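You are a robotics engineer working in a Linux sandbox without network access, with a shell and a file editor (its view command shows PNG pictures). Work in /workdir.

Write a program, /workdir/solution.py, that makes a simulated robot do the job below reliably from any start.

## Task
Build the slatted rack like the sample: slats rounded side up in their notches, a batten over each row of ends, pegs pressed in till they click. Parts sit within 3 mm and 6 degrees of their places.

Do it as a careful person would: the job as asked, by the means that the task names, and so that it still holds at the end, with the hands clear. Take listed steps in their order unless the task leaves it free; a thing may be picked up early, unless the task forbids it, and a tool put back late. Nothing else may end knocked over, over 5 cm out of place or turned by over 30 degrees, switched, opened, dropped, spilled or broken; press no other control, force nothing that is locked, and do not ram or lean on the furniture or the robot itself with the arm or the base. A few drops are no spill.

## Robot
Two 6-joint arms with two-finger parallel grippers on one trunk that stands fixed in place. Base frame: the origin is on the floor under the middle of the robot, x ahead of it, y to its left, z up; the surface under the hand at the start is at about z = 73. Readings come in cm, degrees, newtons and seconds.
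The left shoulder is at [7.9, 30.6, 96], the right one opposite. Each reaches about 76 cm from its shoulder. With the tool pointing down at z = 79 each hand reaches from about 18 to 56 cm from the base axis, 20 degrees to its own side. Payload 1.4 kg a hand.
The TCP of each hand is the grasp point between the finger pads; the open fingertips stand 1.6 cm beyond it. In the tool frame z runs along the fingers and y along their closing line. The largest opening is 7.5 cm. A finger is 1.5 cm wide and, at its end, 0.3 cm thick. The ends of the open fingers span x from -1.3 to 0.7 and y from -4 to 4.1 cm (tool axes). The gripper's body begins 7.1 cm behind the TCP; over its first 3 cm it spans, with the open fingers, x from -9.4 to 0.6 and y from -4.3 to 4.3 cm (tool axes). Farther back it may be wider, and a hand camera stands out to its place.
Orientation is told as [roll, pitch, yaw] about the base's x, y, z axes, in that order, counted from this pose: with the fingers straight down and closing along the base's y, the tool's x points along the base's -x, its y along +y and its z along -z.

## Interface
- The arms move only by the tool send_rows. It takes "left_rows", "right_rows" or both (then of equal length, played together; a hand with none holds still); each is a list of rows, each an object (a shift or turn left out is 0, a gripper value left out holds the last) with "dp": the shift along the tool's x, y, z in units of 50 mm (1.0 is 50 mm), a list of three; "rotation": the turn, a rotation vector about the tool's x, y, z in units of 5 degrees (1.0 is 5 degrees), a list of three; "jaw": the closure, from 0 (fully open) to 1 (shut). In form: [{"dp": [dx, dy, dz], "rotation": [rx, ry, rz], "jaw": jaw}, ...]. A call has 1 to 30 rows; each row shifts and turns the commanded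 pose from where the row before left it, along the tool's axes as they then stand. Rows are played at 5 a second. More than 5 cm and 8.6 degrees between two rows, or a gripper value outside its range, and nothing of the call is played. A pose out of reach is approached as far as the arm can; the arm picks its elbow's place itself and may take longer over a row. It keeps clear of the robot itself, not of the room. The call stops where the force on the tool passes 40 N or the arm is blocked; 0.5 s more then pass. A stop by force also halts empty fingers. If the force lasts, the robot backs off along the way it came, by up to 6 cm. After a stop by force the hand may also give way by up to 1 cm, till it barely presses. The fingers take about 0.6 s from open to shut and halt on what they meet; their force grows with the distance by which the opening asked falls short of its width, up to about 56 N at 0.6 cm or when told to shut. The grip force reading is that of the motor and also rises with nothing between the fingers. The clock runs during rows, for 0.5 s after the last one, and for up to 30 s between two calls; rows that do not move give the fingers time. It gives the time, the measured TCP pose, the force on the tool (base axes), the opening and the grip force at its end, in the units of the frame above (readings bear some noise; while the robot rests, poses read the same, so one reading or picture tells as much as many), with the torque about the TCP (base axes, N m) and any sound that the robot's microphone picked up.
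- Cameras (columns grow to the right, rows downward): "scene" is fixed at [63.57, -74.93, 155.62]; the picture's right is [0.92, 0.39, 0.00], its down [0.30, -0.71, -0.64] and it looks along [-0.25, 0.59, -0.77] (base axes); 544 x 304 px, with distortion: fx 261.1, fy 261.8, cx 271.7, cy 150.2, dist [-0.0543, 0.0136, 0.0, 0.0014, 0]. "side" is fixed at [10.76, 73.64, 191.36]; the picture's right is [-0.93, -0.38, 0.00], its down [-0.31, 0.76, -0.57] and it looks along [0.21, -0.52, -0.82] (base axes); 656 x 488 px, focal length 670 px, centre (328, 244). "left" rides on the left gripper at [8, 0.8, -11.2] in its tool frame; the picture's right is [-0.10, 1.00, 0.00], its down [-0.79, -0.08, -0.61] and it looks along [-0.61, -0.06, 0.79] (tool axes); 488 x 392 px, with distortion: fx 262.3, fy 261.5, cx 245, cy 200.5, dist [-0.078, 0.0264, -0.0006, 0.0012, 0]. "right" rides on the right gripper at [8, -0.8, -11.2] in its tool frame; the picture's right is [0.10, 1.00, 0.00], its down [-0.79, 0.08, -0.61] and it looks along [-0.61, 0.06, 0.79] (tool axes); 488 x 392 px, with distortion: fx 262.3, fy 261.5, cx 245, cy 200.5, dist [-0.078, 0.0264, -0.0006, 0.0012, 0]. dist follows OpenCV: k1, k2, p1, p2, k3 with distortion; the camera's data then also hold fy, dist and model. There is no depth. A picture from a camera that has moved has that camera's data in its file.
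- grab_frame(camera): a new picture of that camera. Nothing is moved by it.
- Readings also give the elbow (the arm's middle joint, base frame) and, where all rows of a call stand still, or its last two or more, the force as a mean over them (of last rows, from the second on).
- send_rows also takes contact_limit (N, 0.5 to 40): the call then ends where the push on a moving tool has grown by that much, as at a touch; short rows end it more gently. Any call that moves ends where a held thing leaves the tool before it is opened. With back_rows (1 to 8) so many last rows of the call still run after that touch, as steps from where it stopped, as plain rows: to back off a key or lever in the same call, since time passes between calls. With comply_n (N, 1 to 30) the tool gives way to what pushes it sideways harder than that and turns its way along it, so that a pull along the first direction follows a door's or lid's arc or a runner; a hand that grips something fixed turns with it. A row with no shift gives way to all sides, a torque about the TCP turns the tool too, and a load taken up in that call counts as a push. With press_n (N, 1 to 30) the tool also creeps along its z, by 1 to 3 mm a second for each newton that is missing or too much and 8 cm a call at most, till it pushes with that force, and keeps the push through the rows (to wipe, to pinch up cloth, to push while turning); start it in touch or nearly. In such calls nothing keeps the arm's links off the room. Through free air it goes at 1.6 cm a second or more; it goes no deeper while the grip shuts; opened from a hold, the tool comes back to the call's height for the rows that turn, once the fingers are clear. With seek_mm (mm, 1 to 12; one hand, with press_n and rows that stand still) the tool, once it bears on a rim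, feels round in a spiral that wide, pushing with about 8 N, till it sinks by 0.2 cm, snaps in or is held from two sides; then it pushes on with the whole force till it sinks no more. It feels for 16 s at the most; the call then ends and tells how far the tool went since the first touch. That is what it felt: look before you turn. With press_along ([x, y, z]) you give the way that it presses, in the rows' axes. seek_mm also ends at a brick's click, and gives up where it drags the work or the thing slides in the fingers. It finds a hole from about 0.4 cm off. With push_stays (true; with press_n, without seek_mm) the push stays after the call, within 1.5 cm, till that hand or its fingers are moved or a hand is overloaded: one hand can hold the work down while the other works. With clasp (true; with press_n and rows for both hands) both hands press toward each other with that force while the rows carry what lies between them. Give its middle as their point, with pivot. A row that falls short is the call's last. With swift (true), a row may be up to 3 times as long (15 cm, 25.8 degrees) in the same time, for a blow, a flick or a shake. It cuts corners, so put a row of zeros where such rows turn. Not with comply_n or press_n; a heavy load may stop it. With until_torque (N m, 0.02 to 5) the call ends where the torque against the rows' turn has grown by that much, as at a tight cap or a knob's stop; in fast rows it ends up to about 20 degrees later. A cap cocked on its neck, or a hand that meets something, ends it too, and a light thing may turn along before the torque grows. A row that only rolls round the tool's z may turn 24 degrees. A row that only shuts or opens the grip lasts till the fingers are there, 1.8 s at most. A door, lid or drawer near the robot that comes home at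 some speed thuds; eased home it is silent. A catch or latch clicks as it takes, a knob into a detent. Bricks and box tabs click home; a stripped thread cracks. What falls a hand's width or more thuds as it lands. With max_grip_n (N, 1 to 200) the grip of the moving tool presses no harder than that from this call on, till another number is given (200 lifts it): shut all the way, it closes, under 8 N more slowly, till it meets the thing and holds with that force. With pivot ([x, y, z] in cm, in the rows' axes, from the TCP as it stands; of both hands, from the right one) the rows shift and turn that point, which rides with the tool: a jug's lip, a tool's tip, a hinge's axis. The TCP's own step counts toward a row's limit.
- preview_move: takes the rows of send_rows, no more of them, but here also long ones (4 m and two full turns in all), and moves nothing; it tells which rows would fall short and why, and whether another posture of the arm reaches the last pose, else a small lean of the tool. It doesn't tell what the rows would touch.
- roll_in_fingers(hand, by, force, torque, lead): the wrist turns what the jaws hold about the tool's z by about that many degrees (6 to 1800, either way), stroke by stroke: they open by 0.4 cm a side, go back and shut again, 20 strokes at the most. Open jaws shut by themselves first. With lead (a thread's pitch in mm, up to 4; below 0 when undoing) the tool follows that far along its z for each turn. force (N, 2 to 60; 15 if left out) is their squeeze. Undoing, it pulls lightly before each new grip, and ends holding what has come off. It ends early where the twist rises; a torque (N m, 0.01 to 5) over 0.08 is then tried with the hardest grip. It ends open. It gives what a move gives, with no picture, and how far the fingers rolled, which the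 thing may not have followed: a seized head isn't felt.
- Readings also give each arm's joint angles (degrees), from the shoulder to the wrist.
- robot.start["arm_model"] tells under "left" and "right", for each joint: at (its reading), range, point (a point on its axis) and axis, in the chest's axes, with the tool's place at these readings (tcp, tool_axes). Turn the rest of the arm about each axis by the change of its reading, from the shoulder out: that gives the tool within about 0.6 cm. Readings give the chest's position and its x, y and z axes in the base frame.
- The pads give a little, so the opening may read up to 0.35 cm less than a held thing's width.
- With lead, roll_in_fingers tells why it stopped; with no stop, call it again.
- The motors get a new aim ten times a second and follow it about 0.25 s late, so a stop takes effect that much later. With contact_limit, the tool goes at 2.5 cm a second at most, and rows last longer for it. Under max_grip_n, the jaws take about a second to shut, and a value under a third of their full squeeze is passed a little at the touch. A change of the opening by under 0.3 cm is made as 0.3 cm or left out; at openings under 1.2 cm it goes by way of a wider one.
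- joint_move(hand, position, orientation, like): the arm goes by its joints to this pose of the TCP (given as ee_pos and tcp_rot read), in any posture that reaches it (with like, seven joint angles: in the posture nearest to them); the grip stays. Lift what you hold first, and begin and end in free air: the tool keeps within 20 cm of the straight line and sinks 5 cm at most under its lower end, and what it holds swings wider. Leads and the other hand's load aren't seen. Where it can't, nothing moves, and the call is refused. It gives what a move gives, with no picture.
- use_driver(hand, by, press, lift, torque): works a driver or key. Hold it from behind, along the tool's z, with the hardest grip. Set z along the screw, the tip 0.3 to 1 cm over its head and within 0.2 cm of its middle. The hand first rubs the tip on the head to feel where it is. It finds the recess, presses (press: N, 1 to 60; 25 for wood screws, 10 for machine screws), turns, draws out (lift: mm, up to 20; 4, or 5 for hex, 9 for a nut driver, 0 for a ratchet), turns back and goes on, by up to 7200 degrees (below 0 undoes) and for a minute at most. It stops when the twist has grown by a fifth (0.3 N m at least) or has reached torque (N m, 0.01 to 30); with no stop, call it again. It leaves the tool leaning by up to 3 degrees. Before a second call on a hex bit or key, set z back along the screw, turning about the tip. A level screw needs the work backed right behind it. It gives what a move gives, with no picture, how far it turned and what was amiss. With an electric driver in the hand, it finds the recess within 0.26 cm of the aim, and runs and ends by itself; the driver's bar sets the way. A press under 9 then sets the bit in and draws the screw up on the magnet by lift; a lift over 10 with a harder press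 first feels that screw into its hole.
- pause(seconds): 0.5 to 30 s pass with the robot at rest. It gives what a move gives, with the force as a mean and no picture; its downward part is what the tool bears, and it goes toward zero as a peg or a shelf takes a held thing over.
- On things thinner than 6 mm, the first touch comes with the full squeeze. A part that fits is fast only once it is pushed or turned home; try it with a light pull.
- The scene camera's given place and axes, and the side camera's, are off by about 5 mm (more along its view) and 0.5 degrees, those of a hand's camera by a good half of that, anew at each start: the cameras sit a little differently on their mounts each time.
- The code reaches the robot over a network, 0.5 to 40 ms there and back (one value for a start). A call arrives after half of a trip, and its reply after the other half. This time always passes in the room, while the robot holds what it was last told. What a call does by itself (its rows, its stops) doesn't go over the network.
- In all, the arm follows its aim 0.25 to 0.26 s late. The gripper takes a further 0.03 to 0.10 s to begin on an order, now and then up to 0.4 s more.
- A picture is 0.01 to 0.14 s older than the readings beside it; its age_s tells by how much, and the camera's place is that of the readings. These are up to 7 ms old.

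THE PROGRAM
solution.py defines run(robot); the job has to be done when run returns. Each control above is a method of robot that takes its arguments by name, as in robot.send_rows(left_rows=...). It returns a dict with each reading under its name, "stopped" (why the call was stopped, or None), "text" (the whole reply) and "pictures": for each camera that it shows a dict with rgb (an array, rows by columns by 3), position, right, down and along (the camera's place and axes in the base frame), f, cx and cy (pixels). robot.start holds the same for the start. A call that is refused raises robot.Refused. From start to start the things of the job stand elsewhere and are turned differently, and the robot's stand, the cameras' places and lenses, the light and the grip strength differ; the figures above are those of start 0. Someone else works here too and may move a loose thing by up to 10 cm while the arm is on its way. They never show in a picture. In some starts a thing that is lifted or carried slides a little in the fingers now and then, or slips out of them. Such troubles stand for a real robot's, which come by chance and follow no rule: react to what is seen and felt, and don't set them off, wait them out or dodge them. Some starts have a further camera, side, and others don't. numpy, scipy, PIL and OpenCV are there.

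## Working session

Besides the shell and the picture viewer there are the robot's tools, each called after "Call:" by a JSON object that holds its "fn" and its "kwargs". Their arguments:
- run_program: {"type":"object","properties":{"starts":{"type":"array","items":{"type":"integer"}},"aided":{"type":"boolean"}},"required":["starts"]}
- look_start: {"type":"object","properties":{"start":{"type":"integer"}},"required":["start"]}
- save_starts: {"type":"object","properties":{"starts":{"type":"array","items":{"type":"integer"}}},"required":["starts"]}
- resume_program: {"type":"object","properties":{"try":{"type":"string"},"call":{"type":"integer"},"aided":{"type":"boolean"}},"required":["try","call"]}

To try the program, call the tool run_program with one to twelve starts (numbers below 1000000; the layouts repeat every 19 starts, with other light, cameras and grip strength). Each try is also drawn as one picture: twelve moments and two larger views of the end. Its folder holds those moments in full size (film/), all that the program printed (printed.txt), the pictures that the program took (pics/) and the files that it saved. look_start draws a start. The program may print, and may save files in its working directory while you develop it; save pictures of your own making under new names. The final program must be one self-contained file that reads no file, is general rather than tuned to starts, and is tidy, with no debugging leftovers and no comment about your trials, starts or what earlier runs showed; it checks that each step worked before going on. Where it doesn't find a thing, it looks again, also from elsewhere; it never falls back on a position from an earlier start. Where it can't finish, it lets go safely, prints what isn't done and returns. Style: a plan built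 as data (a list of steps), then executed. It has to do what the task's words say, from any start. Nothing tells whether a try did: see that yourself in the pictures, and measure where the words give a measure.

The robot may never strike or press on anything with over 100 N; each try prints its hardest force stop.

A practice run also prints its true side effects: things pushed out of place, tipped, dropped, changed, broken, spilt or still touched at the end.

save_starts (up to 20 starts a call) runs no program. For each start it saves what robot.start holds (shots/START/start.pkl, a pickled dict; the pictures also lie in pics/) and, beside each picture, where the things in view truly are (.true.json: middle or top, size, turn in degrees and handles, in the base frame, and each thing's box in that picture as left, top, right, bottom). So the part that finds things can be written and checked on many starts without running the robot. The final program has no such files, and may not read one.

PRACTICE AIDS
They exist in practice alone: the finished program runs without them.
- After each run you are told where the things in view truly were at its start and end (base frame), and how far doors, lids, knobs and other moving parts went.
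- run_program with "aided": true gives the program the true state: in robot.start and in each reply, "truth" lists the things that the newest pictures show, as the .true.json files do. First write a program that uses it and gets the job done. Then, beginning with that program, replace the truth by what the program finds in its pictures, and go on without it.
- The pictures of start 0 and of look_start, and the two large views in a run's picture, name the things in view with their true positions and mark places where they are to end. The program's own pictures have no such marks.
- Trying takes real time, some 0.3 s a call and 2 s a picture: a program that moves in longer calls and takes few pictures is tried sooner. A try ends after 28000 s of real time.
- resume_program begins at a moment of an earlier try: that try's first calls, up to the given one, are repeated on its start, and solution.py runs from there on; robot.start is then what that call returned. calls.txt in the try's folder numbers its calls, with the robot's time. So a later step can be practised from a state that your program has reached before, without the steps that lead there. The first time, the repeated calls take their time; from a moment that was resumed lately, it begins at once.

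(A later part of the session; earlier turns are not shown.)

View /workdir/tmp/righta.png

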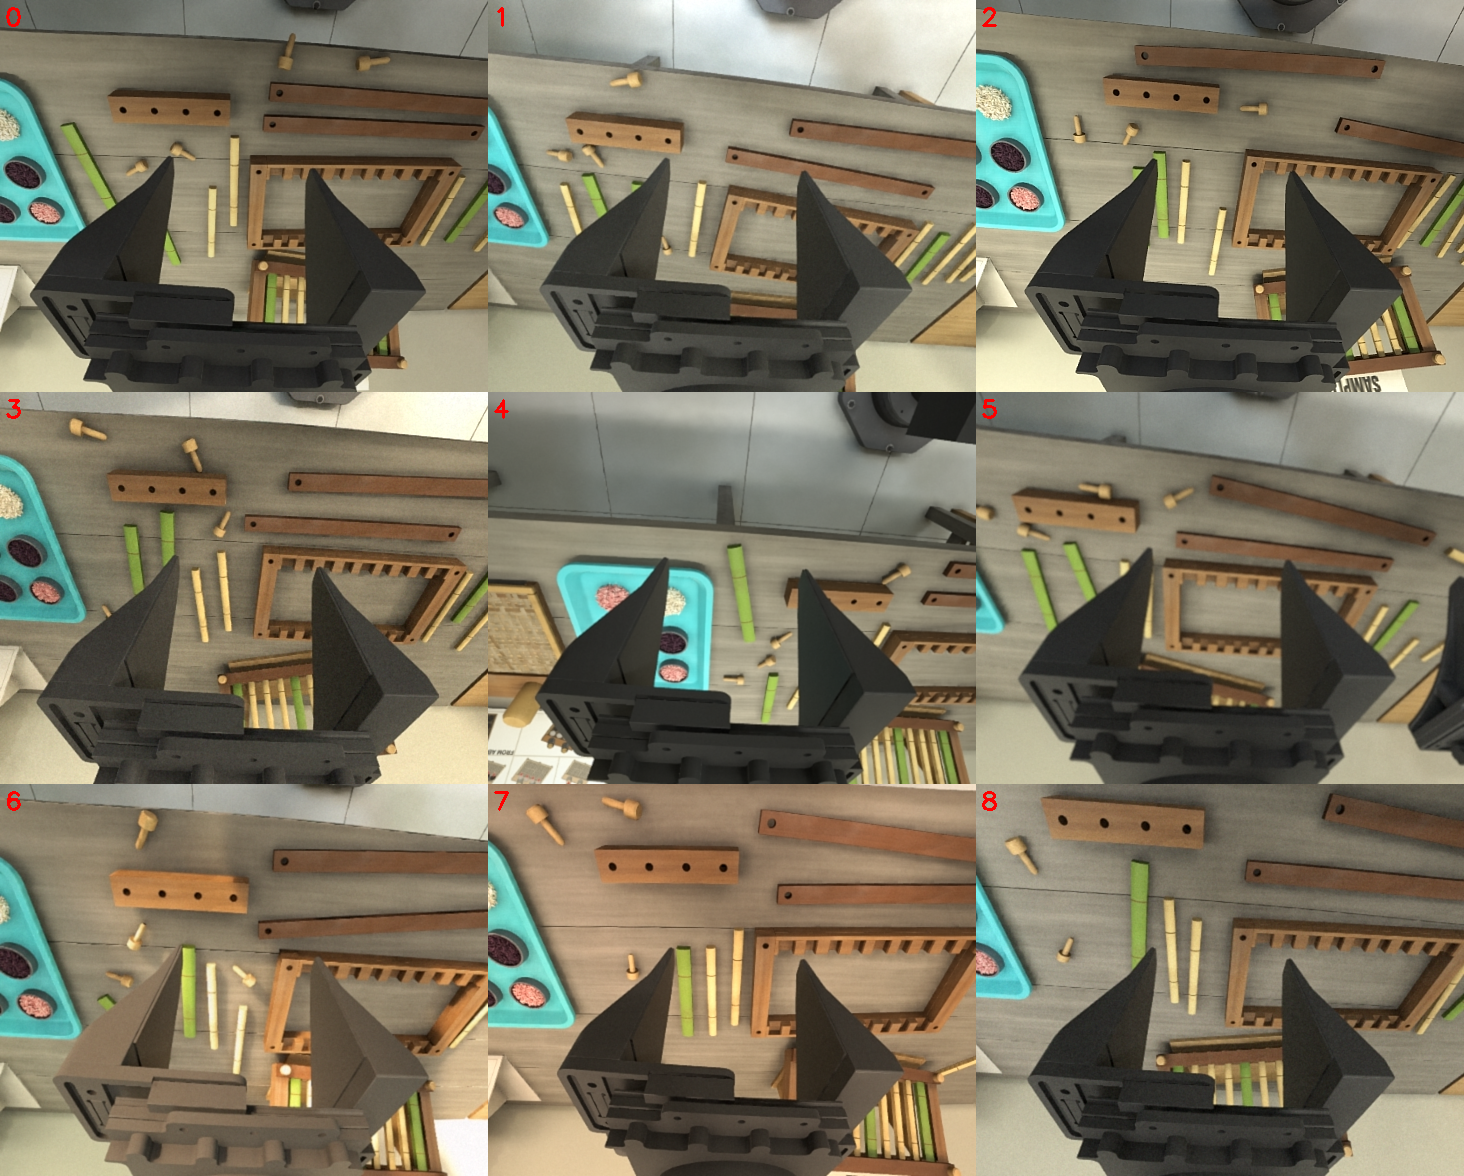

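View /workdir/tmp/sidea.png

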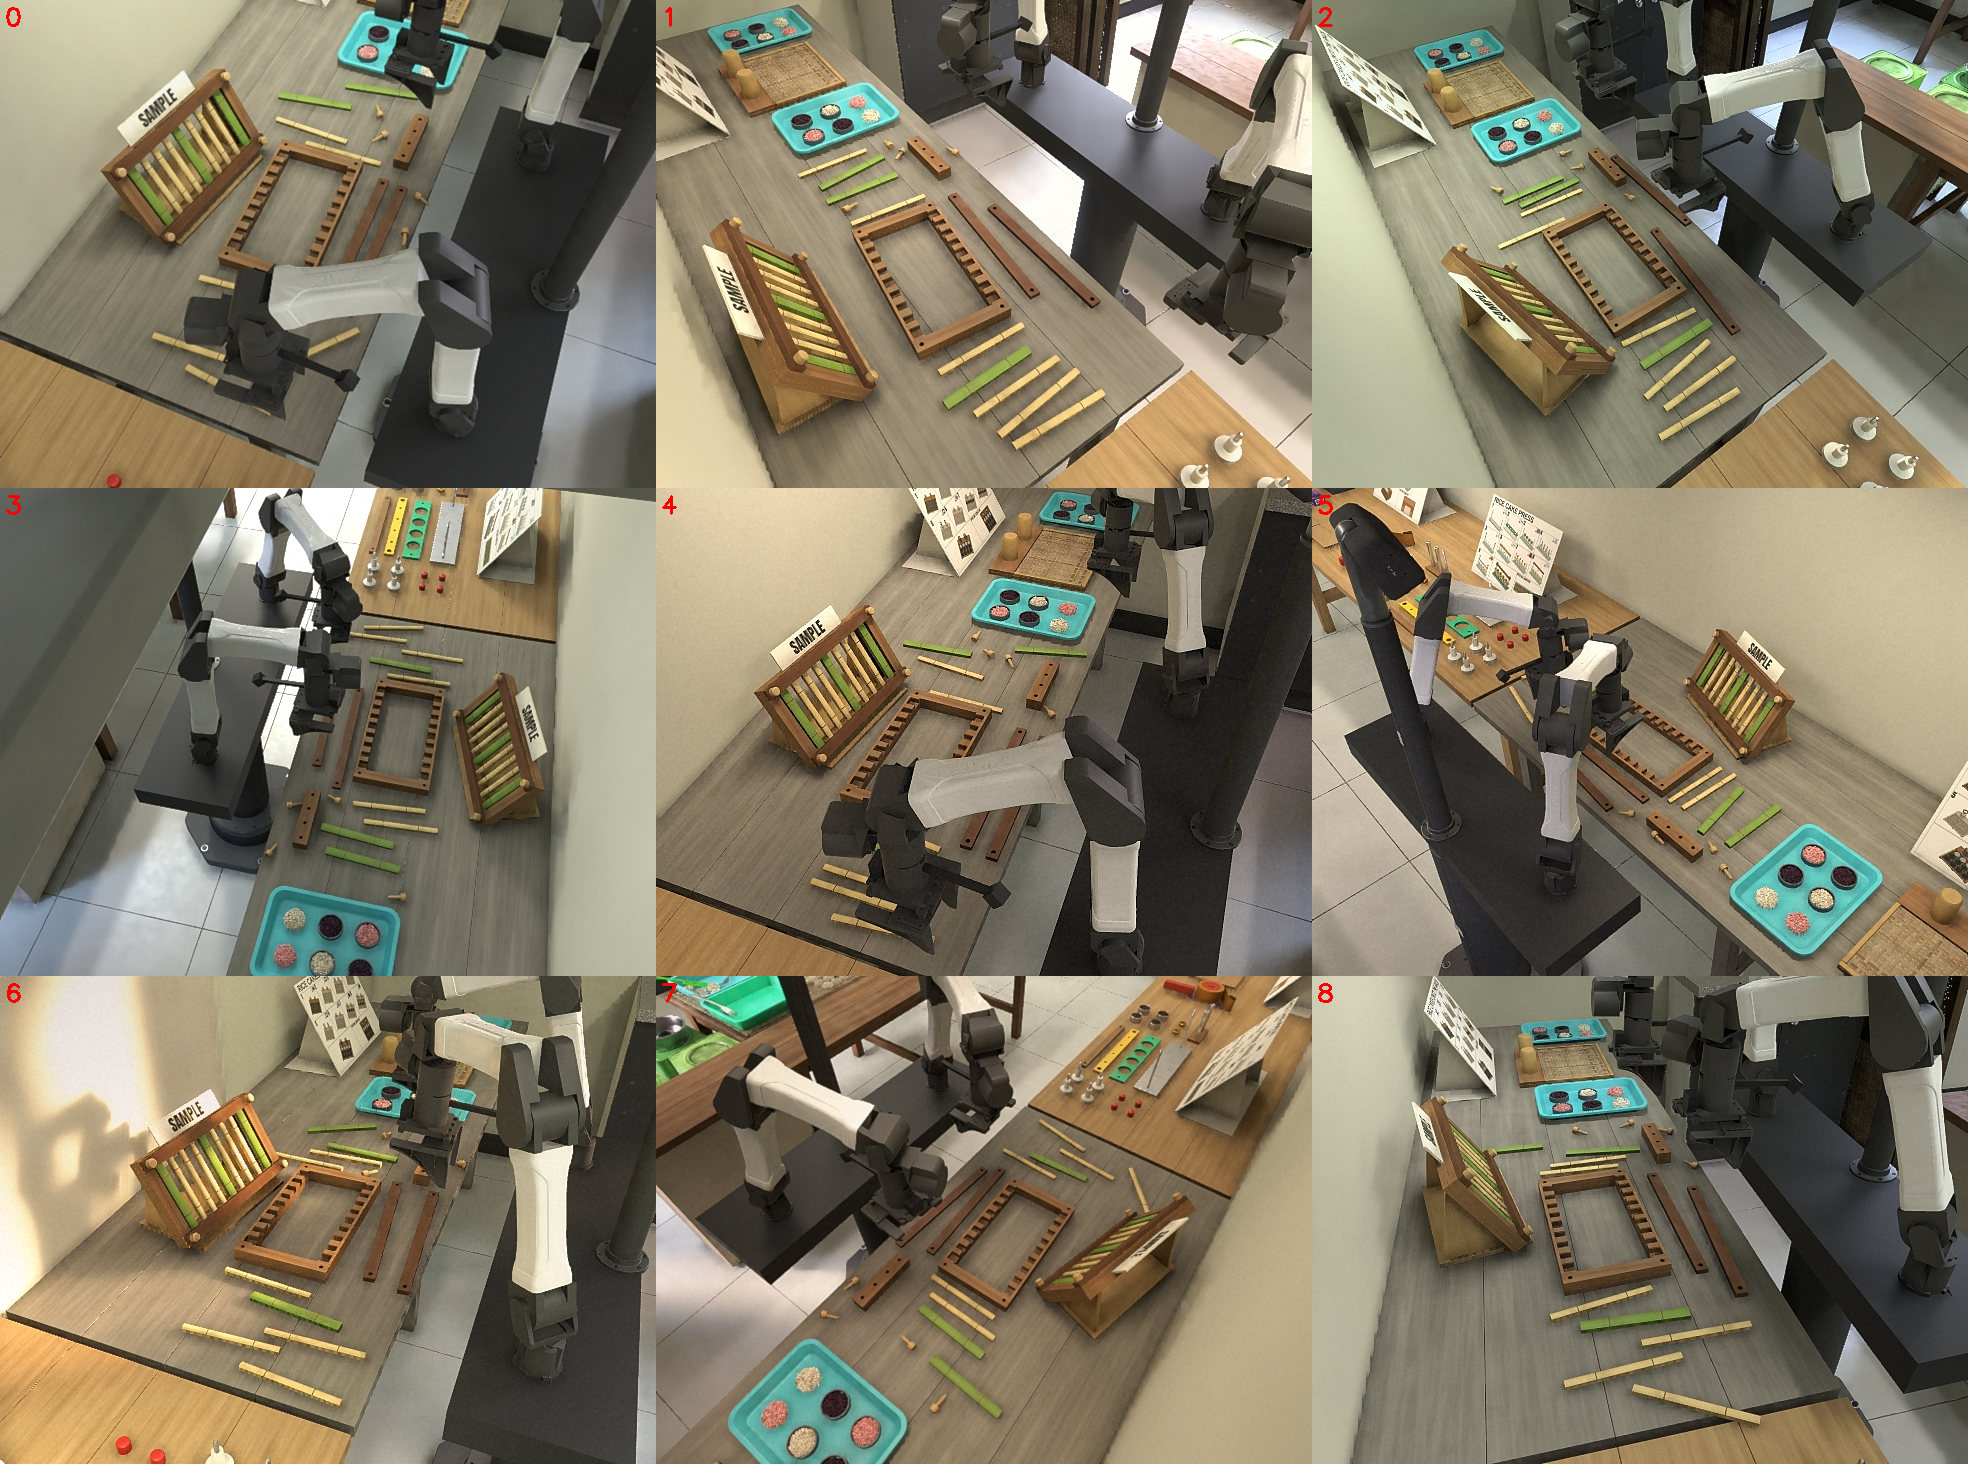

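```bash
cd /workdir; cat > kin.py <<'E'
import numpy as np
from scipy.spatial.transform import Rotation as Rot
R0=np.diag([-1.,1,-1])
def rpy2R(r): return Rot.from_euler('xyz',r,degrees=True).as_matrix()@R0
def R2rpy(R): return Rot.from_matrix(R@R0).as_euler('xyz',degrees=True)
def skew(a): return np.array([[0,-a[2],a[1]],[a[2],0,-a[0]],[-a[1],a[0],0]])
def expm(v):
    t=np.linalg.norm(v)
    if t<1e-12: return np.eye(3)
    K=skew(v/t); return np.eye(3)+np.sin(t)*K+(1-np.cos(t))*K@K
def logm(R): return Rot.from_matrix(R).as_rotvec()
IDX=[0,1,3,4,5,6]
class Kin:
    def __init__(s,m,chest=(0,0,96.)):
        s.q0=np.radians(np.array(m['at'])[IDX]); s.lim=np.radians(np.array(m['range'])[IDX])
        s.pt=np.array(m['point'])[IDX]+chest; ax=np.array(m['axis'])[IDX]; s.ax=ax/np.linalg.norm(ax,axis=1)[:,None]
        s.p0=np.array(m['tcp'])+chest; U,_,V=np.linalg.svd(np.array(m['tool_axes']).T); s.R0=U@V
        s.K=[skew(a) for a in s.ax]; s.K2=[k@k for k in s.K]
    def fk(s,q,full=False):
        R=np.eye(3); t=np.zeros(3); P=[];A=[]
        for i in range(6):
            P.append(R@s.pt[i]+t); A.append(R@s.ax[i])
            d=q[i]-s.q0[i]; Ri=np.eye(3)+np.sin(d)*s.K[i]+(1-np.cos(d))*s.K2[i]
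            t=t+R@(s.pt[i]-Ri@s.pt[i]); R=R@Ri
        p=R@s.p0+t; Rt=R@s.R0
        if full: return p,Rt,np.array(P),np.array(A)
        return p,Rt
    def ik(s,p,R,q=None,n=40):
        q=s.q0.copy() if q is None else q.copy()
        for i in range(n):
            pp,RR,P,A=s.fk(q,True)
            e=np.r_[p-pp,15*logm(R@RR.T)]
            if np.linalg.norm(e)<1e-3: break
            J=np.vstack([np.cross(A,pp-P).T,15*A.T])
            dq=np.linalg.solve(J.T@J+0.3*np.eye(6),J.T@e)
            dq*=min(1,0.4/np.abs(dq).max())
            q=np.clip(q+dq,s.lim[:,0],s.lim[:,1])
        return q,np.linalg.norm(e)
E
cat > tmp/r.py <<'E'
import sys; sys.path.insert(0,'.')
from kin import *; import pickle
np.set_printoptions(precision=3,suppress=True,linewidth=150)
for st in (0,1,5):
  d=pickle.load(open(f'shots/{st}/start.pkl','rb'))
  for h in ('left','right'):
    k=Kin(d['arm_model'][h]); p,R,P,A=k.fk(np.radians([0,0,90,0,90,0]),True); print(h,p,R.ravel()); 
    if st==0: print(np.c_[P,A])
k=Kin(d['arm_model']['right'])
for pitch in (30,15,0,-10,-20,-30,-40,-50,-60,-75,-90):
  print('pitch',pitch,end=': ')
  for y in (-50,-30,-15,0,10,20):
    R=rpy2R([0,pitch,0]); q=None; ok=[]
    for x in np.arange(15,90,1.):
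        q2,e=k.ik(np.array([x,y,76.]),R,q)
        if e<0.02: ok.append(x); q=q2
    print(y,(int(ok[0]),int(ok[-1])) if ok else None,end='  ')
  print()
E
python3 tmp/r.py
```

```text
left [ 56.539  29.993 124.003] [ 0.  0.  1.  0.  1. -0. -1.  0.  0.]
[[  6.     30.     91.91    0.      0.     -1.   ]
 [  7.999  29.995  96.      0.      1.      0.   ]
 [  7.999  29.994 122.404   0.      1.     -0.   ]
 [ 32.504  30.    128.401   0.      1.      0.   ]
 [ 39.905  29.994 132.352  -0.      0.      1.   ]
 [ 43.434  29.998 128.401  -1.      0.     -0.   ]]
right [ 56.534 -30.001 124.004] [ 0.  0.  1. -0.  1. -0. -1. -0.  0.]
[[  6.    -30.     91.91    0.      0.      1.   ]
 [  7.999 -29.997  96.      0.      1.      0.   ]
 [  7.996 -29.997 122.404   0.      1.     -0.   ]
 [ 32.502 -29.999 128.401   0.      1.     -0.   ]
 [ 39.904 -30.001 132.346   0.     -0.     -1.   ]
 [ 43.432 -30.005 128.401   1.     -0.      0.   ]]
left [ 56.53   29.997 123.995] [-0.  0.  1.  0.  1. -0. -1.  0. -0.]
right [ 56.525 -29.994 124.002] [ 0.  0.  1. -0.  1. -0. -1. -0.  0.]
left [ 56.537  29.995 123.994] [-0.  0.  1. -0.  1. -0. -1. -0. -0.]
right [ 56.517 -30.    124.007] [ 0.  0.  1.  0.  1. -0. -1.  0.  0.]
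pitch 30: -50 (15, 38)  -30 (15, 41)  -15 (15, 39)  0 (15, 33)  10 (15, 25)  20 None  
pitch 15: -50 (15, 45)  -30 (15, 48)  -15 (15, 46)  0 (15, 39)  10 (15, 31)  20 None  
pitch 0: -50 (15, 51)  -30 (15, 55)  -15 (15, 52)  0 (15, 45)  10 (15, 37)  20 (15, 20)  
pitch -10: -50 (15, 55)  -30 (16, 59)  -15 (15, 57)  0 (15, 50)  10 (15, 41)  20 (15, 24)  
pitch -20: -50 (15, 59)  -30 (20, 63)  -15 (15, 61)  0 (15, 54)  10 (15, 45)  20 (15, 29)  
pitch -30: -50 (15, 63)  -30 (25, 67)  -15 (15, 65)  0 (15, 58)  10 (15, 50)  20 (15, 34)  
pitch -40: -50 (15, 67)  -30 (29, 71)  -15 (15, 69)  0 (15, 62)  10 (15, 54)  20 (15, 39)  
pitch -50: -50 (15, 71)  -30 (32, 75)  -15 (15, 73)  0 (15, 66)  10 (15, 58)  20 (15, 44)  
pitch -60: -50 (15, 74)  -30 (38, 78)  -15 (15, 76)  0 (15, 69)  10 (15, 62)  20 (15, 48)  
pitch -75: -50 (19, 77)  -30 (52, 80)  -15 (19, 78)  0 (17, 72)  10 (16, 65)  20 (16, 53)  
pitch -90: -50 (59, 77)  -30 (64, 81)  -15 (61, 79)  0 (51, 72)  10 (33, 65)  20 (25, 53)  
```

```bash
cd /workdir; cat > devlib.py <<'E'
import pickle, time
LOG=[]
def keep(tag,r,extra=None):
    LOG.append((tag,{k:v for k,v in r.items()},extra)); return r
def dump():
    pickle.dump(LOG,open('log.pkl','wb'))
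class Arm:
    def __init__(s,robot,hand):
        s.robot=robot; s.hand=hand; s.r=robot.start; s.kin=Kin(robot.start['arm_model'][hand]) if 'arm_model' in robot.start else None
        s.cp,s.cR=s.pose()
    def pose(s): return np.array(s.r[s.hand+'_ee_pos']),rpy2R(s.r[s.hand+'_tcp_rot'])
    def rows(s,p,R,step=3.0,ang=6.0,jaw=None,hold=0):
        w=logm(s.cR.T@R); n=max(1,int(np.ceil(max(np.linalg.norm(p-s.cp)/step,np.degrees(np.linalg.norm(w))/ang))))
        out=[]; d=(p-s.cp)/n; Rc=s.cR
        for i in range(n):
            row={'dp':list(Rc.T@d/5),'rotation':list(np.degrees(w/n)/5)}
            if jaw is not None: row['jaw']=jaw
            out.append(row); Rc=Rc@expm(w/n)
        return out+[{'dp':[0,0,0]}]*hold
    def go(s,p,R,step=3.0,ang=6.0,jaw=None,hold=0,**kw):
        p=np.array(p,float); rows=s.rows(p,R,step,ang,jaw,hold)
        for i in range(0,len(rows),30):
            s.r=s.robot.send_rows(**{s.hand+'_rows':rows[i:i+30]},**kw)
            keep('move',s.r,(s.hand,p,R))
        s.cp,s.cR=p,R
        mp,mR=s.pose()
        print(s.hand,'cmd',np.round(p,2),'err',np.round(mp-p,2),np.round(np.degrees(logm(mR@R.T)),1),'F',s.r[s.hand+'_ft_force'],s.r['stopped'],list(s.r.get('pictures',{})),s.r['clock'])
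        return s.r
    def snap(s,tag='snap',cam=None):
        r=s.robot.grab_frame(camera=cam or s.hand); keep(tag,r,(s.hand,s.r)); return r
E
cat > exp1.py <<'E'
def run(robot):
    keep('start',robot.start)
    a=Arm(robot,'right')
    for i in range(3):
        a.go(a.cp,a.cR)
    print(a.r['text'])
    r=a.snap(); print(r.keys()); print(r['text'])
    for p,rpy in [((40,-15,95),(0,0,0)),((45,-7,92),(0,10,0)),((42,-7,86),(0,0,0)),((42,-17,80),(0,0,0)),((42,-20,79),(0,-25,0)),((52,-18,80),(0,-25,0)),((55,-20,79),(0,-30,0)),
                  ((45,-20,84),(0,0,40)),((42,-18,80),(0,0,80)),((40,-27,77),(0,0,0)),((37,-27,77),(0,-35,0)),((41,-35,77),(0,0,0)),((44,-43,76.5),(0,0,0)),((39,-50,77),(0,-35,10)),((33,-33,80),(0,10,0)),((33,-20,77),(0,10,0)),((33,-20,90),(0,10,0))]:
        a.go(p,rpy2R(rpy)); a.snap()
    dump()
E
cat kin.py devlib.py exp1.py > solution.py
```

```text
(no output)
```

Call:
{"fn": "run_program", "kwargs": {"starts": [0], "aided": true}}

```text
start 0: the program ran to its end; ended at 30 s after 38 calls; force stops 0; side effects: none; picture: runs/002_start0/film.png
truly, at the start (base frame, cm): notched rack frame middle [50.8, -6.6, 74.5], turned -88.0 degrees; wide green slat middle [51.6, 21.9, 73.6], turned -88.0 degrees; narrow pale slat middle [45.5, 35.6, 73.6], turned -96.0 degrees; narrow pale slat middle [33.8, 22.1, 73.6], turned -41.0 degrees; narrow pale slat middle [54.7, 30.7, 73.6], turned -87.0 degrees; wide green slat middle [60.2, -40.8, 73.6], turned 99.0 degrees; narrow pale slat middle [52.8, 15.2, 73.6], turned -84.0 degrees; narrow pale slat middle [47.3, -27.0, 73.6], turned -89.0 degrees; narrow pale slat middle [57.1, -31.0, 73.6], turned -92.0 degrees; wide green slat middle [46.0, -50.6, 73.6],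 turned 100.0 degrees; dark batten middle [31.0, -5.0, 73.5], turned -90.0 degrees; dark batten middle [35.4, -5.4, 73.5], turned -89.0 degrees; wooden peg middle [44.2, -43.2, 73.9], turned -57.0 degrees; wooden peg middle [26.2, -9.4, 73.9], turned 102.0 degrees; wooden peg middle [25.9, -20.8, 73.7], turned 167.0 degrees; wooden peg middle [41.1, -35.1, 73.7], turned 52.0 degrees
truly, at the end (base frame, cm): notched rack frame middle [50.8, -6.6, 74.5], turned -88.0 degrees; wide green slat middle [51.6, 21.9, 73.6], turned -88.0 degrees; narrow pale slat middle [45.5, 35.6, 73.6], turned -96.0 degrees; narrow pale slat middle [33.8, 22.1, 73.6], turned -41.0 degrees; narrow pale slat middle [54.7, 30.7, 73.6], turned -87.0 degrees; wide green slat middle [60.2, -40.8, 73.6], turned 99.0 degrees; narrow pale slat middle [52.8, 15.2, 73.6], turned -84.0 degrees; narrow pale slat middle [47.3, -27.0, 73.6], turned -89.0 degrees; narrow pale slat middle [57.1, -31.0, 73.6], turned -92.0 degrees; wide green slat middle [46.0, -50.6, 73.6], turned 100.0 degrees; dark batten middle [31.0, -5.0, 73.5], turned -90.0 degrees; dark batten middle [35.4, -5.4, 73.5], turned -89.0 degrees; wooden peg middle [44.2, -43.2, 73.9], turned -57.0 degrees; wooden peg middle [26.2, -9.4, 73.9], turned 102.0 degrees; wooden peg middle [25.9, -20.8, 73.7], turned 167.0 degrees; wooden peg middle [41.1, -35.1, 73.7], turned 52.0 degrees
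 [0.5, 0.5, 0.2]
left_ft_force: [0.1, 0.7, -0.1]
left_mean force: [-0.29, -0.14, 0.34]
left_torque: [-0.03, 0.0, -0.02]
left_opening: 7.5
left_finger_force: 0.1
left_joint angles: [-17.3, 7.0, 0.0, 103.9, 69.5, 90.6, -17.1]
left_elbow: [10.99, 31.48, 122.19]
right_ee_pos: [28.3, -27.35, 99.78]
right_tcp_rot: [0.6, -0.1, 0.1]
right_ft_force: [0.3, 0.4, 0.5]
right_mean force: [-0.12, 0.17, 0.07]
right_torque: [0.0, 0.0, -0.04]
right_opening: 7.5
right_finger_force: 0.1
right_joint angles: [5.3, -0.9, 0.0, 101.5, 79.3, 89.5, 5.3]
right_elbow: [7.6, -29.91, 122.39]
right joints allow a turn about the tool's z of: [120.0, -130.0]
chest position: [-0.0, 0.01, 95.99]
chest axes: [[1.0, 0.0, 0.0], [0.0, 1.0, 0.0], [0.0, 0.0, 1.0]]
dict_keys(['stopped', 'text', 'taken', 'truth', 'pictures'])
taken
right cmd [ 40. -15.  95.] err [-0.09 -0.13  0.22] [ 0.8 -0.2  0.3] F [-3.4, -1.8, -1.4] None [] 3.9
right cmd [45. -7. 92.] err [-2.75 -4.7   1.97] [ 0.1 -6.   0.2] F [-5.0, -2.0, -1.1] None [] 4.8
right cmd [42. -7. 86.] err [-1.94 -4.41  0.99] [ 0.4 -4.8  0.3] F [3.0, 0.7, 0.1] None [] 5.9
right cmd [ 42. -17.  80.] err [-1.48 -4.32  1.37] [-0.2 -5.6 -0.1] F [1.1, 1.0, 0.9] None [] 7.2
right cmd [ 42. -20.  79.] err [-1.59 -4.15  1.13] [ 0.6 -4.9  0.1] F [2.0, 1.4, -1.0] None [] 8.8
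right cmd [ 52. -18.  80.] err [-1.87 -4.45  2.57] [ 0.8 -6.1  0.1] F [-1.9, 0.3, 1.1] None [] 10.1
right cmd [ 55. -20.  79.] err [-2.   -4.3   2.77] [-0.1 -5.4 -0.1] F [-3.4, 0.3, 0.3] None [] 11.1
right cmd [ 45. -20.  84.] err [-2.34 -4.43  0.98] [ 0.3 -4.6 -0.8] F [0.4, 0.2, -1.5] None [] 13.4
right cmd [ 42. -18.  80.] err [-1.73 -4.38  1.02] [ 0.3 -4.6 -0.8] F [2.2, -0.9, -0.2] None [] 15.3
right cmd [ 40. -27.  77.] err [-0.96 -4.3   1.69] [-0.5 -6.2  0.9] F [0.2, -0.6, 0.3] None [] 18.6
right cmd [ 37. -27.  77.] err [-1.3  -4.38  0.63] [-0.2 -4.7 -0.3] F [1.6, 0.5, -0.3] None [] 20.4
right cmd [ 41. -35.  77.] err [-1.32 -4.01  1.52] [ 0.5 -6.4 -0.2] F [-1.4, 1.3, 0.4] None [] 22.1
right cmd [ 44.  -43.   76.5] err [-1.21 -4.35  1.69] [-0.3 -6.  -0.3] F [-2.9, 1.1, 0.5] None [] 23.2
right cmd [ 39. -50.  77.] err [-1.4  -4.17  0.69] [ 0.6 -4.7 -0.3] F [1.2, -1.2, -1.5] None [] 25.1
right cmd [ 33. -33.  80.] err [-1.69 -4.35  0.65] [ 0.4 -6.   0.2] F [-1.9, 0.7, -0.3] None [] 27.2
right cmd [ 33. -20.  77.] err [-1.35 -4.71  0.98] [-0.4 -5.7  0.3] F [-0.3, -0.2, 0.8] None [] 28.8
right cmd [ 33. -20.  90.] err [-2.89 -4.62  0.08] [-0.5 -4.8  0.4] F [-0.1, -1.1, -1.6] None [] 30.3
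```

```bash
cd /workdir; ls runs/002_start0 runs/002_start0/* | head -40; cat runs/002_start0/calls.txt | head -12; cat > tmp/t.py <<'E'
import pickle,numpy as np,cv2
L=pickle.load(open('runs/002_start0/log.pkl','rb'))
for t,r,e in L[7:9]:
    print(t,r['text']); print({k:v for k,v in r.items() if k not in('text','pictures','truth')})
ims=[r['pictures']['right']['rgb'][:,:,::-1].copy() for t,r,e in L if t=='snap']
for s,i in enumerate(ims): cv2.putText(i,str(s),(5,25),0,0.8,(0,0,255),2)
cv2.imwrite('tmp/a.png',np.vstack([np.hstack(ims[i*3:i*3+3]) for i in range(3)]))
cv2.imwrite('tmp/b.png',np.vstack([np.hstack(ims[i*3:i*3+3]) for i in range(3,6)]))
E
python3 tmp/t.py
```

```text
runs/002_start0/calls.txt
runs/002_start0/film.png
runs/002_start0/log.pkl
runs/002_start0/printed.txt
runs/002_start0/solution.py

runs/002_start0:
calls.txt
film
film.png
log.pkl
pics
printed.txt
solution.py

runs/002_start0/film:
00_0s.png
01_6s.png
02_6s.png
03_11s.png
04_11s.png
05_19s.png
06_19s.png
07_25s.png
08_25s.png
09_30s.png
10_30s.png
11_30s.png

runs/002_start0/pics:
000_left.json
000_left.png
000_right.json
000_right.png
000_scene.json
000_scene.png
000_side.json
000_side.png
004_right.json
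004_right.png
1 0.7 s send_rows
2 1.4 s send_rows
3 2.1 s send_rows
4 2.1 s grab_frame
5 3.9 s send_rows
6 3.9 s grab_frame
7 4.8 s send_rows
8 4.8 s grab_frame
9 5.9 s send_rows
10 5.9 s grab_frame
11 7.2 s send_rows
12 7.2 s grab_frame
move clock: 4.8
left_ee_pos: [30.29, 39.11, 95.1]
left_tcp_rot: [0.5, 0.5, 0.2]
left_ft_force: [0.3, 0.1, -0.6]
left_torque: [0.01, 0.01, 0.01]
left_opening: 7.5
left_finger_force: 0.0
left_joint angles: [-17.3, 7.0, 0.0, 103.9, 69.5, 90.6, -17.1]
left_elbow: [10.99, 31.48, 122.19]
right_ee_pos: [42.25, -11.7, 93.97]
right_tcp_rot: [0.1, 4.0, 0.2]
right_ft_force: [-5.0, -2.0, -1.1]
right_torque: [0.01, 0.02, 0.04]
right_opening: 7.5
right_finger_force: 0.0
right_joint angles: [23.6, 46.3, 0.0, 49.7, 87.6, 88.4, 23.4]
right_elbow: [25.3, -21.5, 114.2]
right hand out of reach, approached as far as the arm can: row 2 (row 2: joint 4 at its end (1 is at the shoulder); short by 0.5 cm and 1.0 degrees)
right joints allow a turn about the tool's z of: [90.0, -10.0]
chest position: [-0.0, 0.01, 95.99]
chest axes: [[1.0, 0.0, 0.0], [0.0, 1.0, 0.0], [0.0, 0.0, 1.0]]
{'stopped': None, 'clock': 4.8, 'left_ee_pos': [30.29, 39.11, 95.1], 'left_tcp_rot': [0.5, 0.5, 0.2], 'left_ft_force': [0.3, 0.1, -0.6], 'left_torque': [0.01, 0.01, 0.01], 'left_opening': 7.5, 'left_finger_force': 0.0, 'left_joint angles': [-17.3, 7.0, 0.0, 103.9, 69.5, 90.6, -17.1], 'left_elbow': [10.99, 31.48, 122.19], 'right_ee_pos': [42.25, -11.7, 93.97], 'right_tcp_rot': [0.1, 4.0, 0.2], 'right_ft_force': [-5.0, -2.0, -1.1], 'right_torque': [0.01, 0.02, 0.04], 'right_opening': 7.5, 'right_finger_force': 0.0, 'right_joint angles': [23.6, 46.3, 0.0, 49.7, 87.6, 88.4, 23.4], 'right_elbow': [25.3, -21.5, 114.2], 'right hand out of reach, approached as far as the arm can': 'row 2 (row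 2: joint 4 at its end (1 is at the shoulder); short by 0.5 cm and 1.0 degrees)', "right joints allow a turn about the tool's z of": [90.0, -10.0], 'chest position': [-0.0, 0.01, 95.99], 'chest axes': [[1.0, 0.0, 0.0], [0.0, 1.0, 0.0], [0.0, 0.0, 1.0]]}
snap taken
{'stopped': None, 'taken': ''}
```

View /workdir/tmp/a.png

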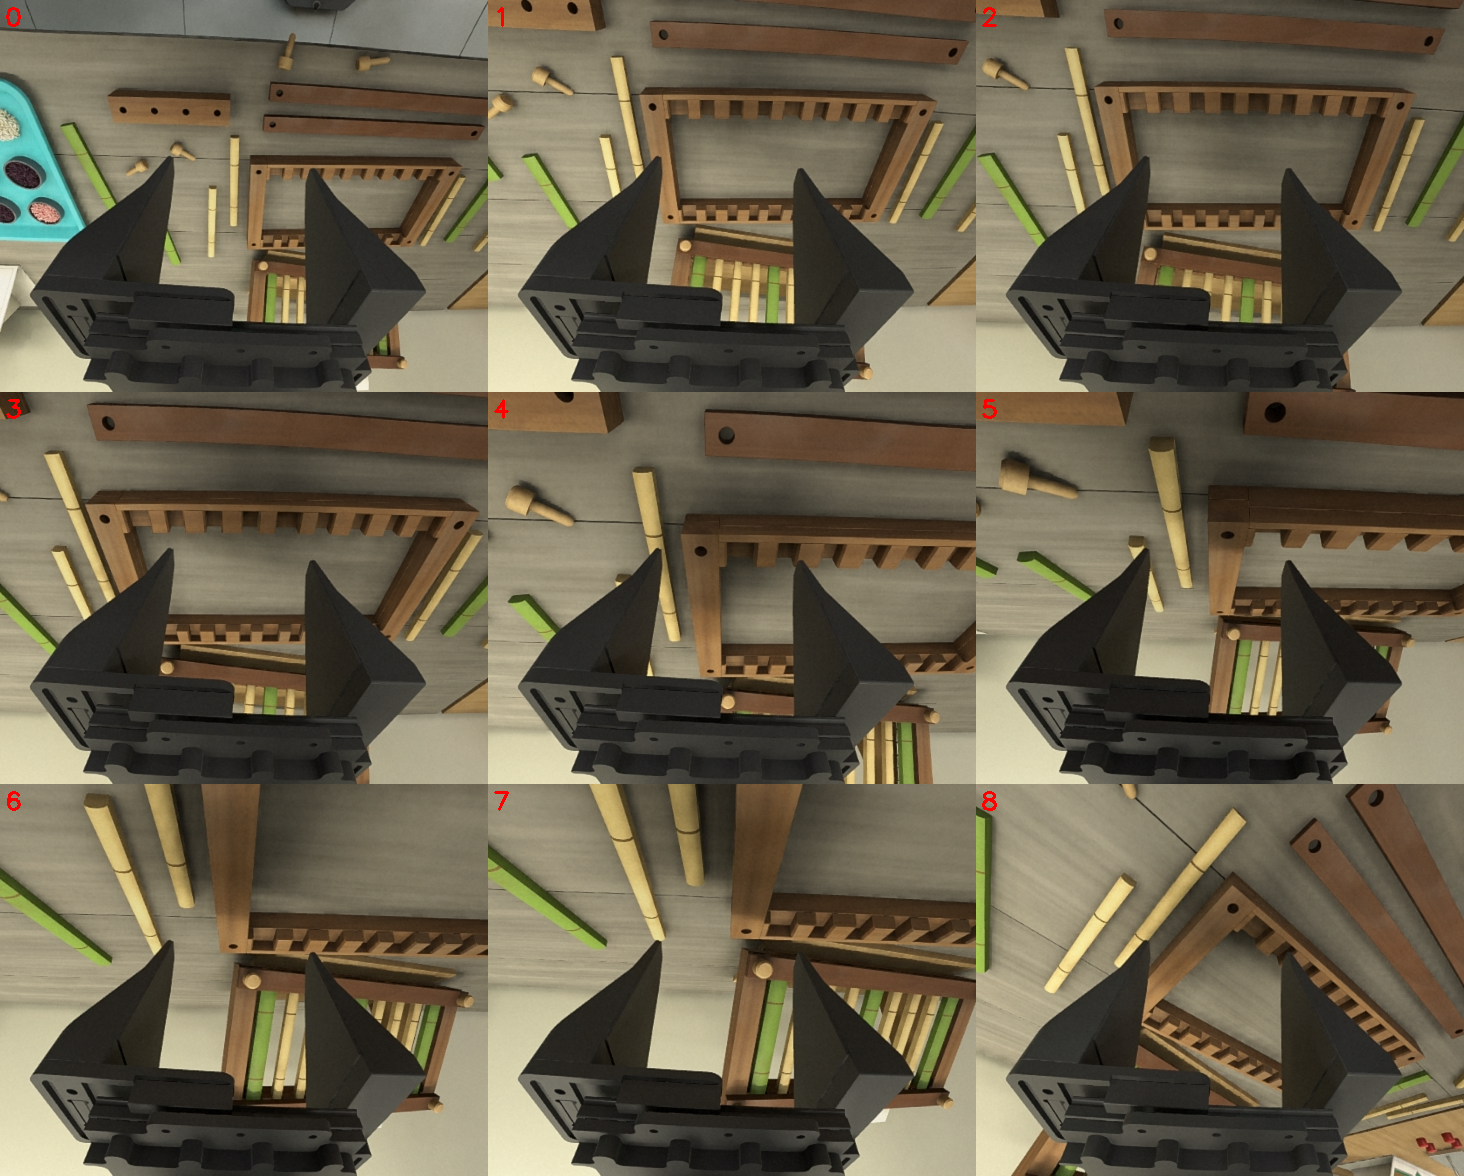

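View /workdir/tmp/b.png

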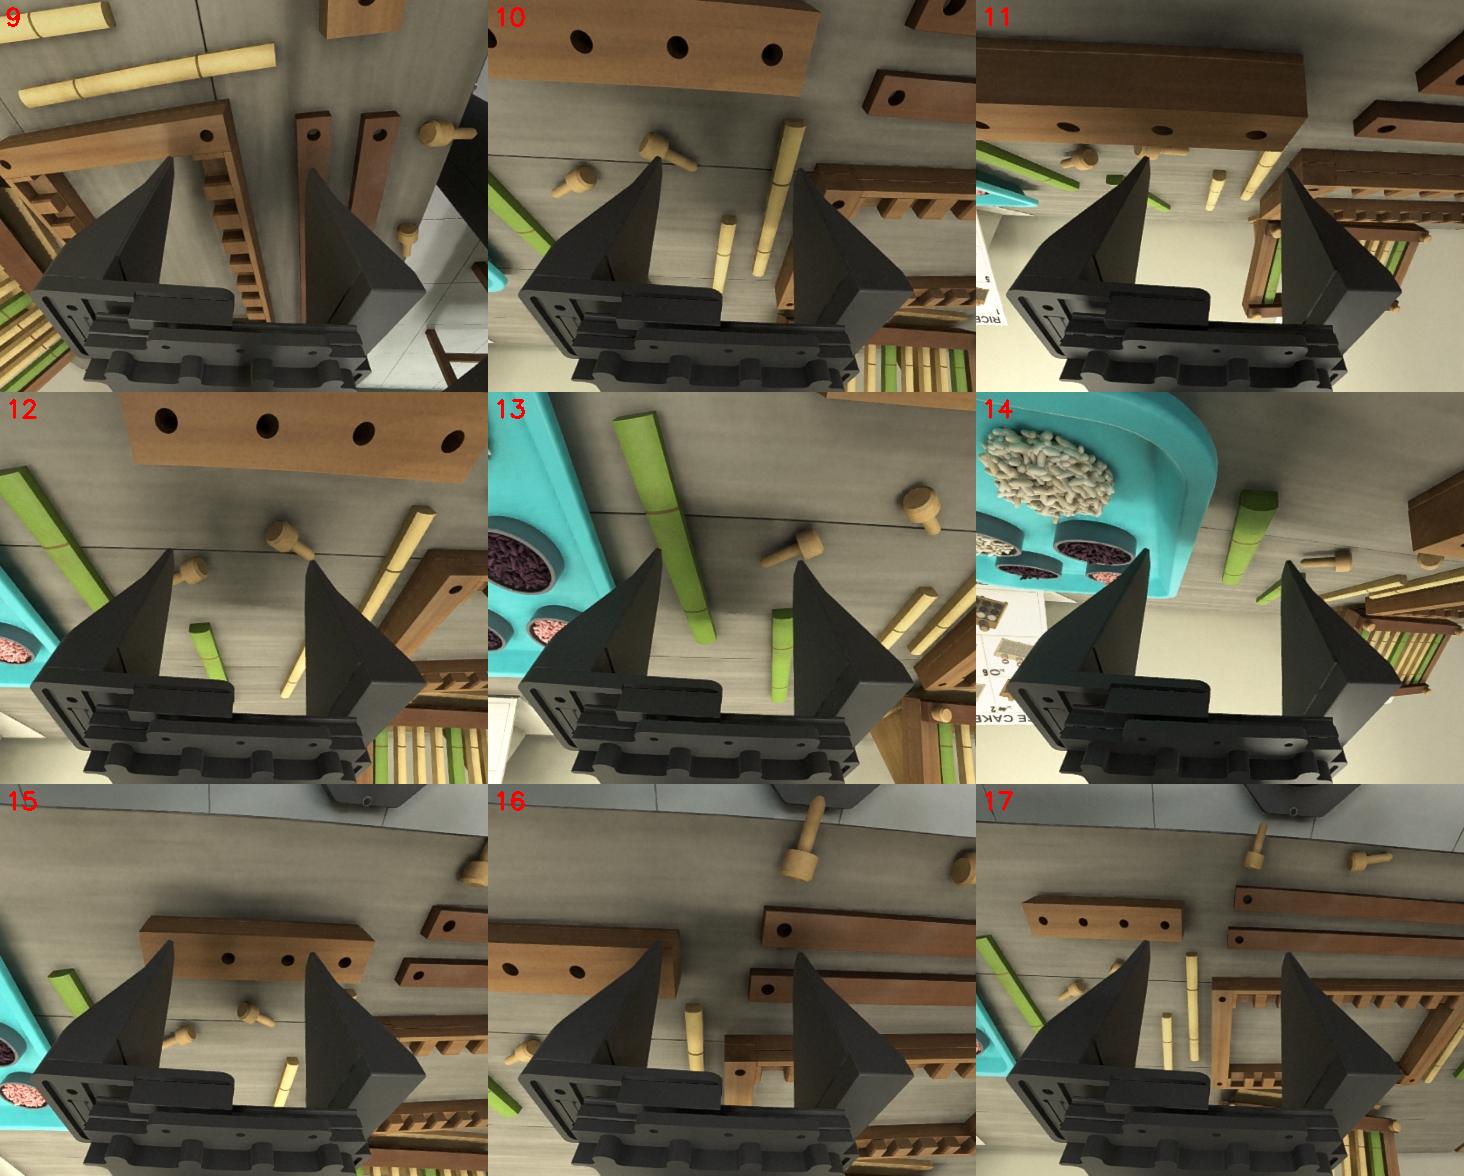

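```bash
cd /workdir; cat > tmp/t.py <<'E'
import pickle,numpy as np,cv2
L=pickle.load(open('runs/002_start0/log.pkl','rb'))
ims=[r['pictures']['right']['rgb'][:,:,::-1].copy() for t,r,e in L if t=='snap']
def crop(i,x,y,w,h,k): 
    im=ims[i][y:y+h,x:x+w].astype(np.float32)/255
    return cv2.resize((im**0.7*255).astype(np.uint8),None,fx=k,fy=k,interpolation=cv2.INTER_CUBIC)
a=np.hstack([crop(8,200,70,160,130,5),crop(9,170,85,160,130,5)])
b=np.hstack([crop(4,180,105,160,130,5),crop(7,235,100,160,130,5)])
c=np.hstack([crop(14,230,80,160,130,5),crop(16,240,0,160,130,5)])
cv2.imwrite('tmp/a.png',np.vstack([a,b,c]))
E
python3 tmp/t.py
```

```text
(no output)
```

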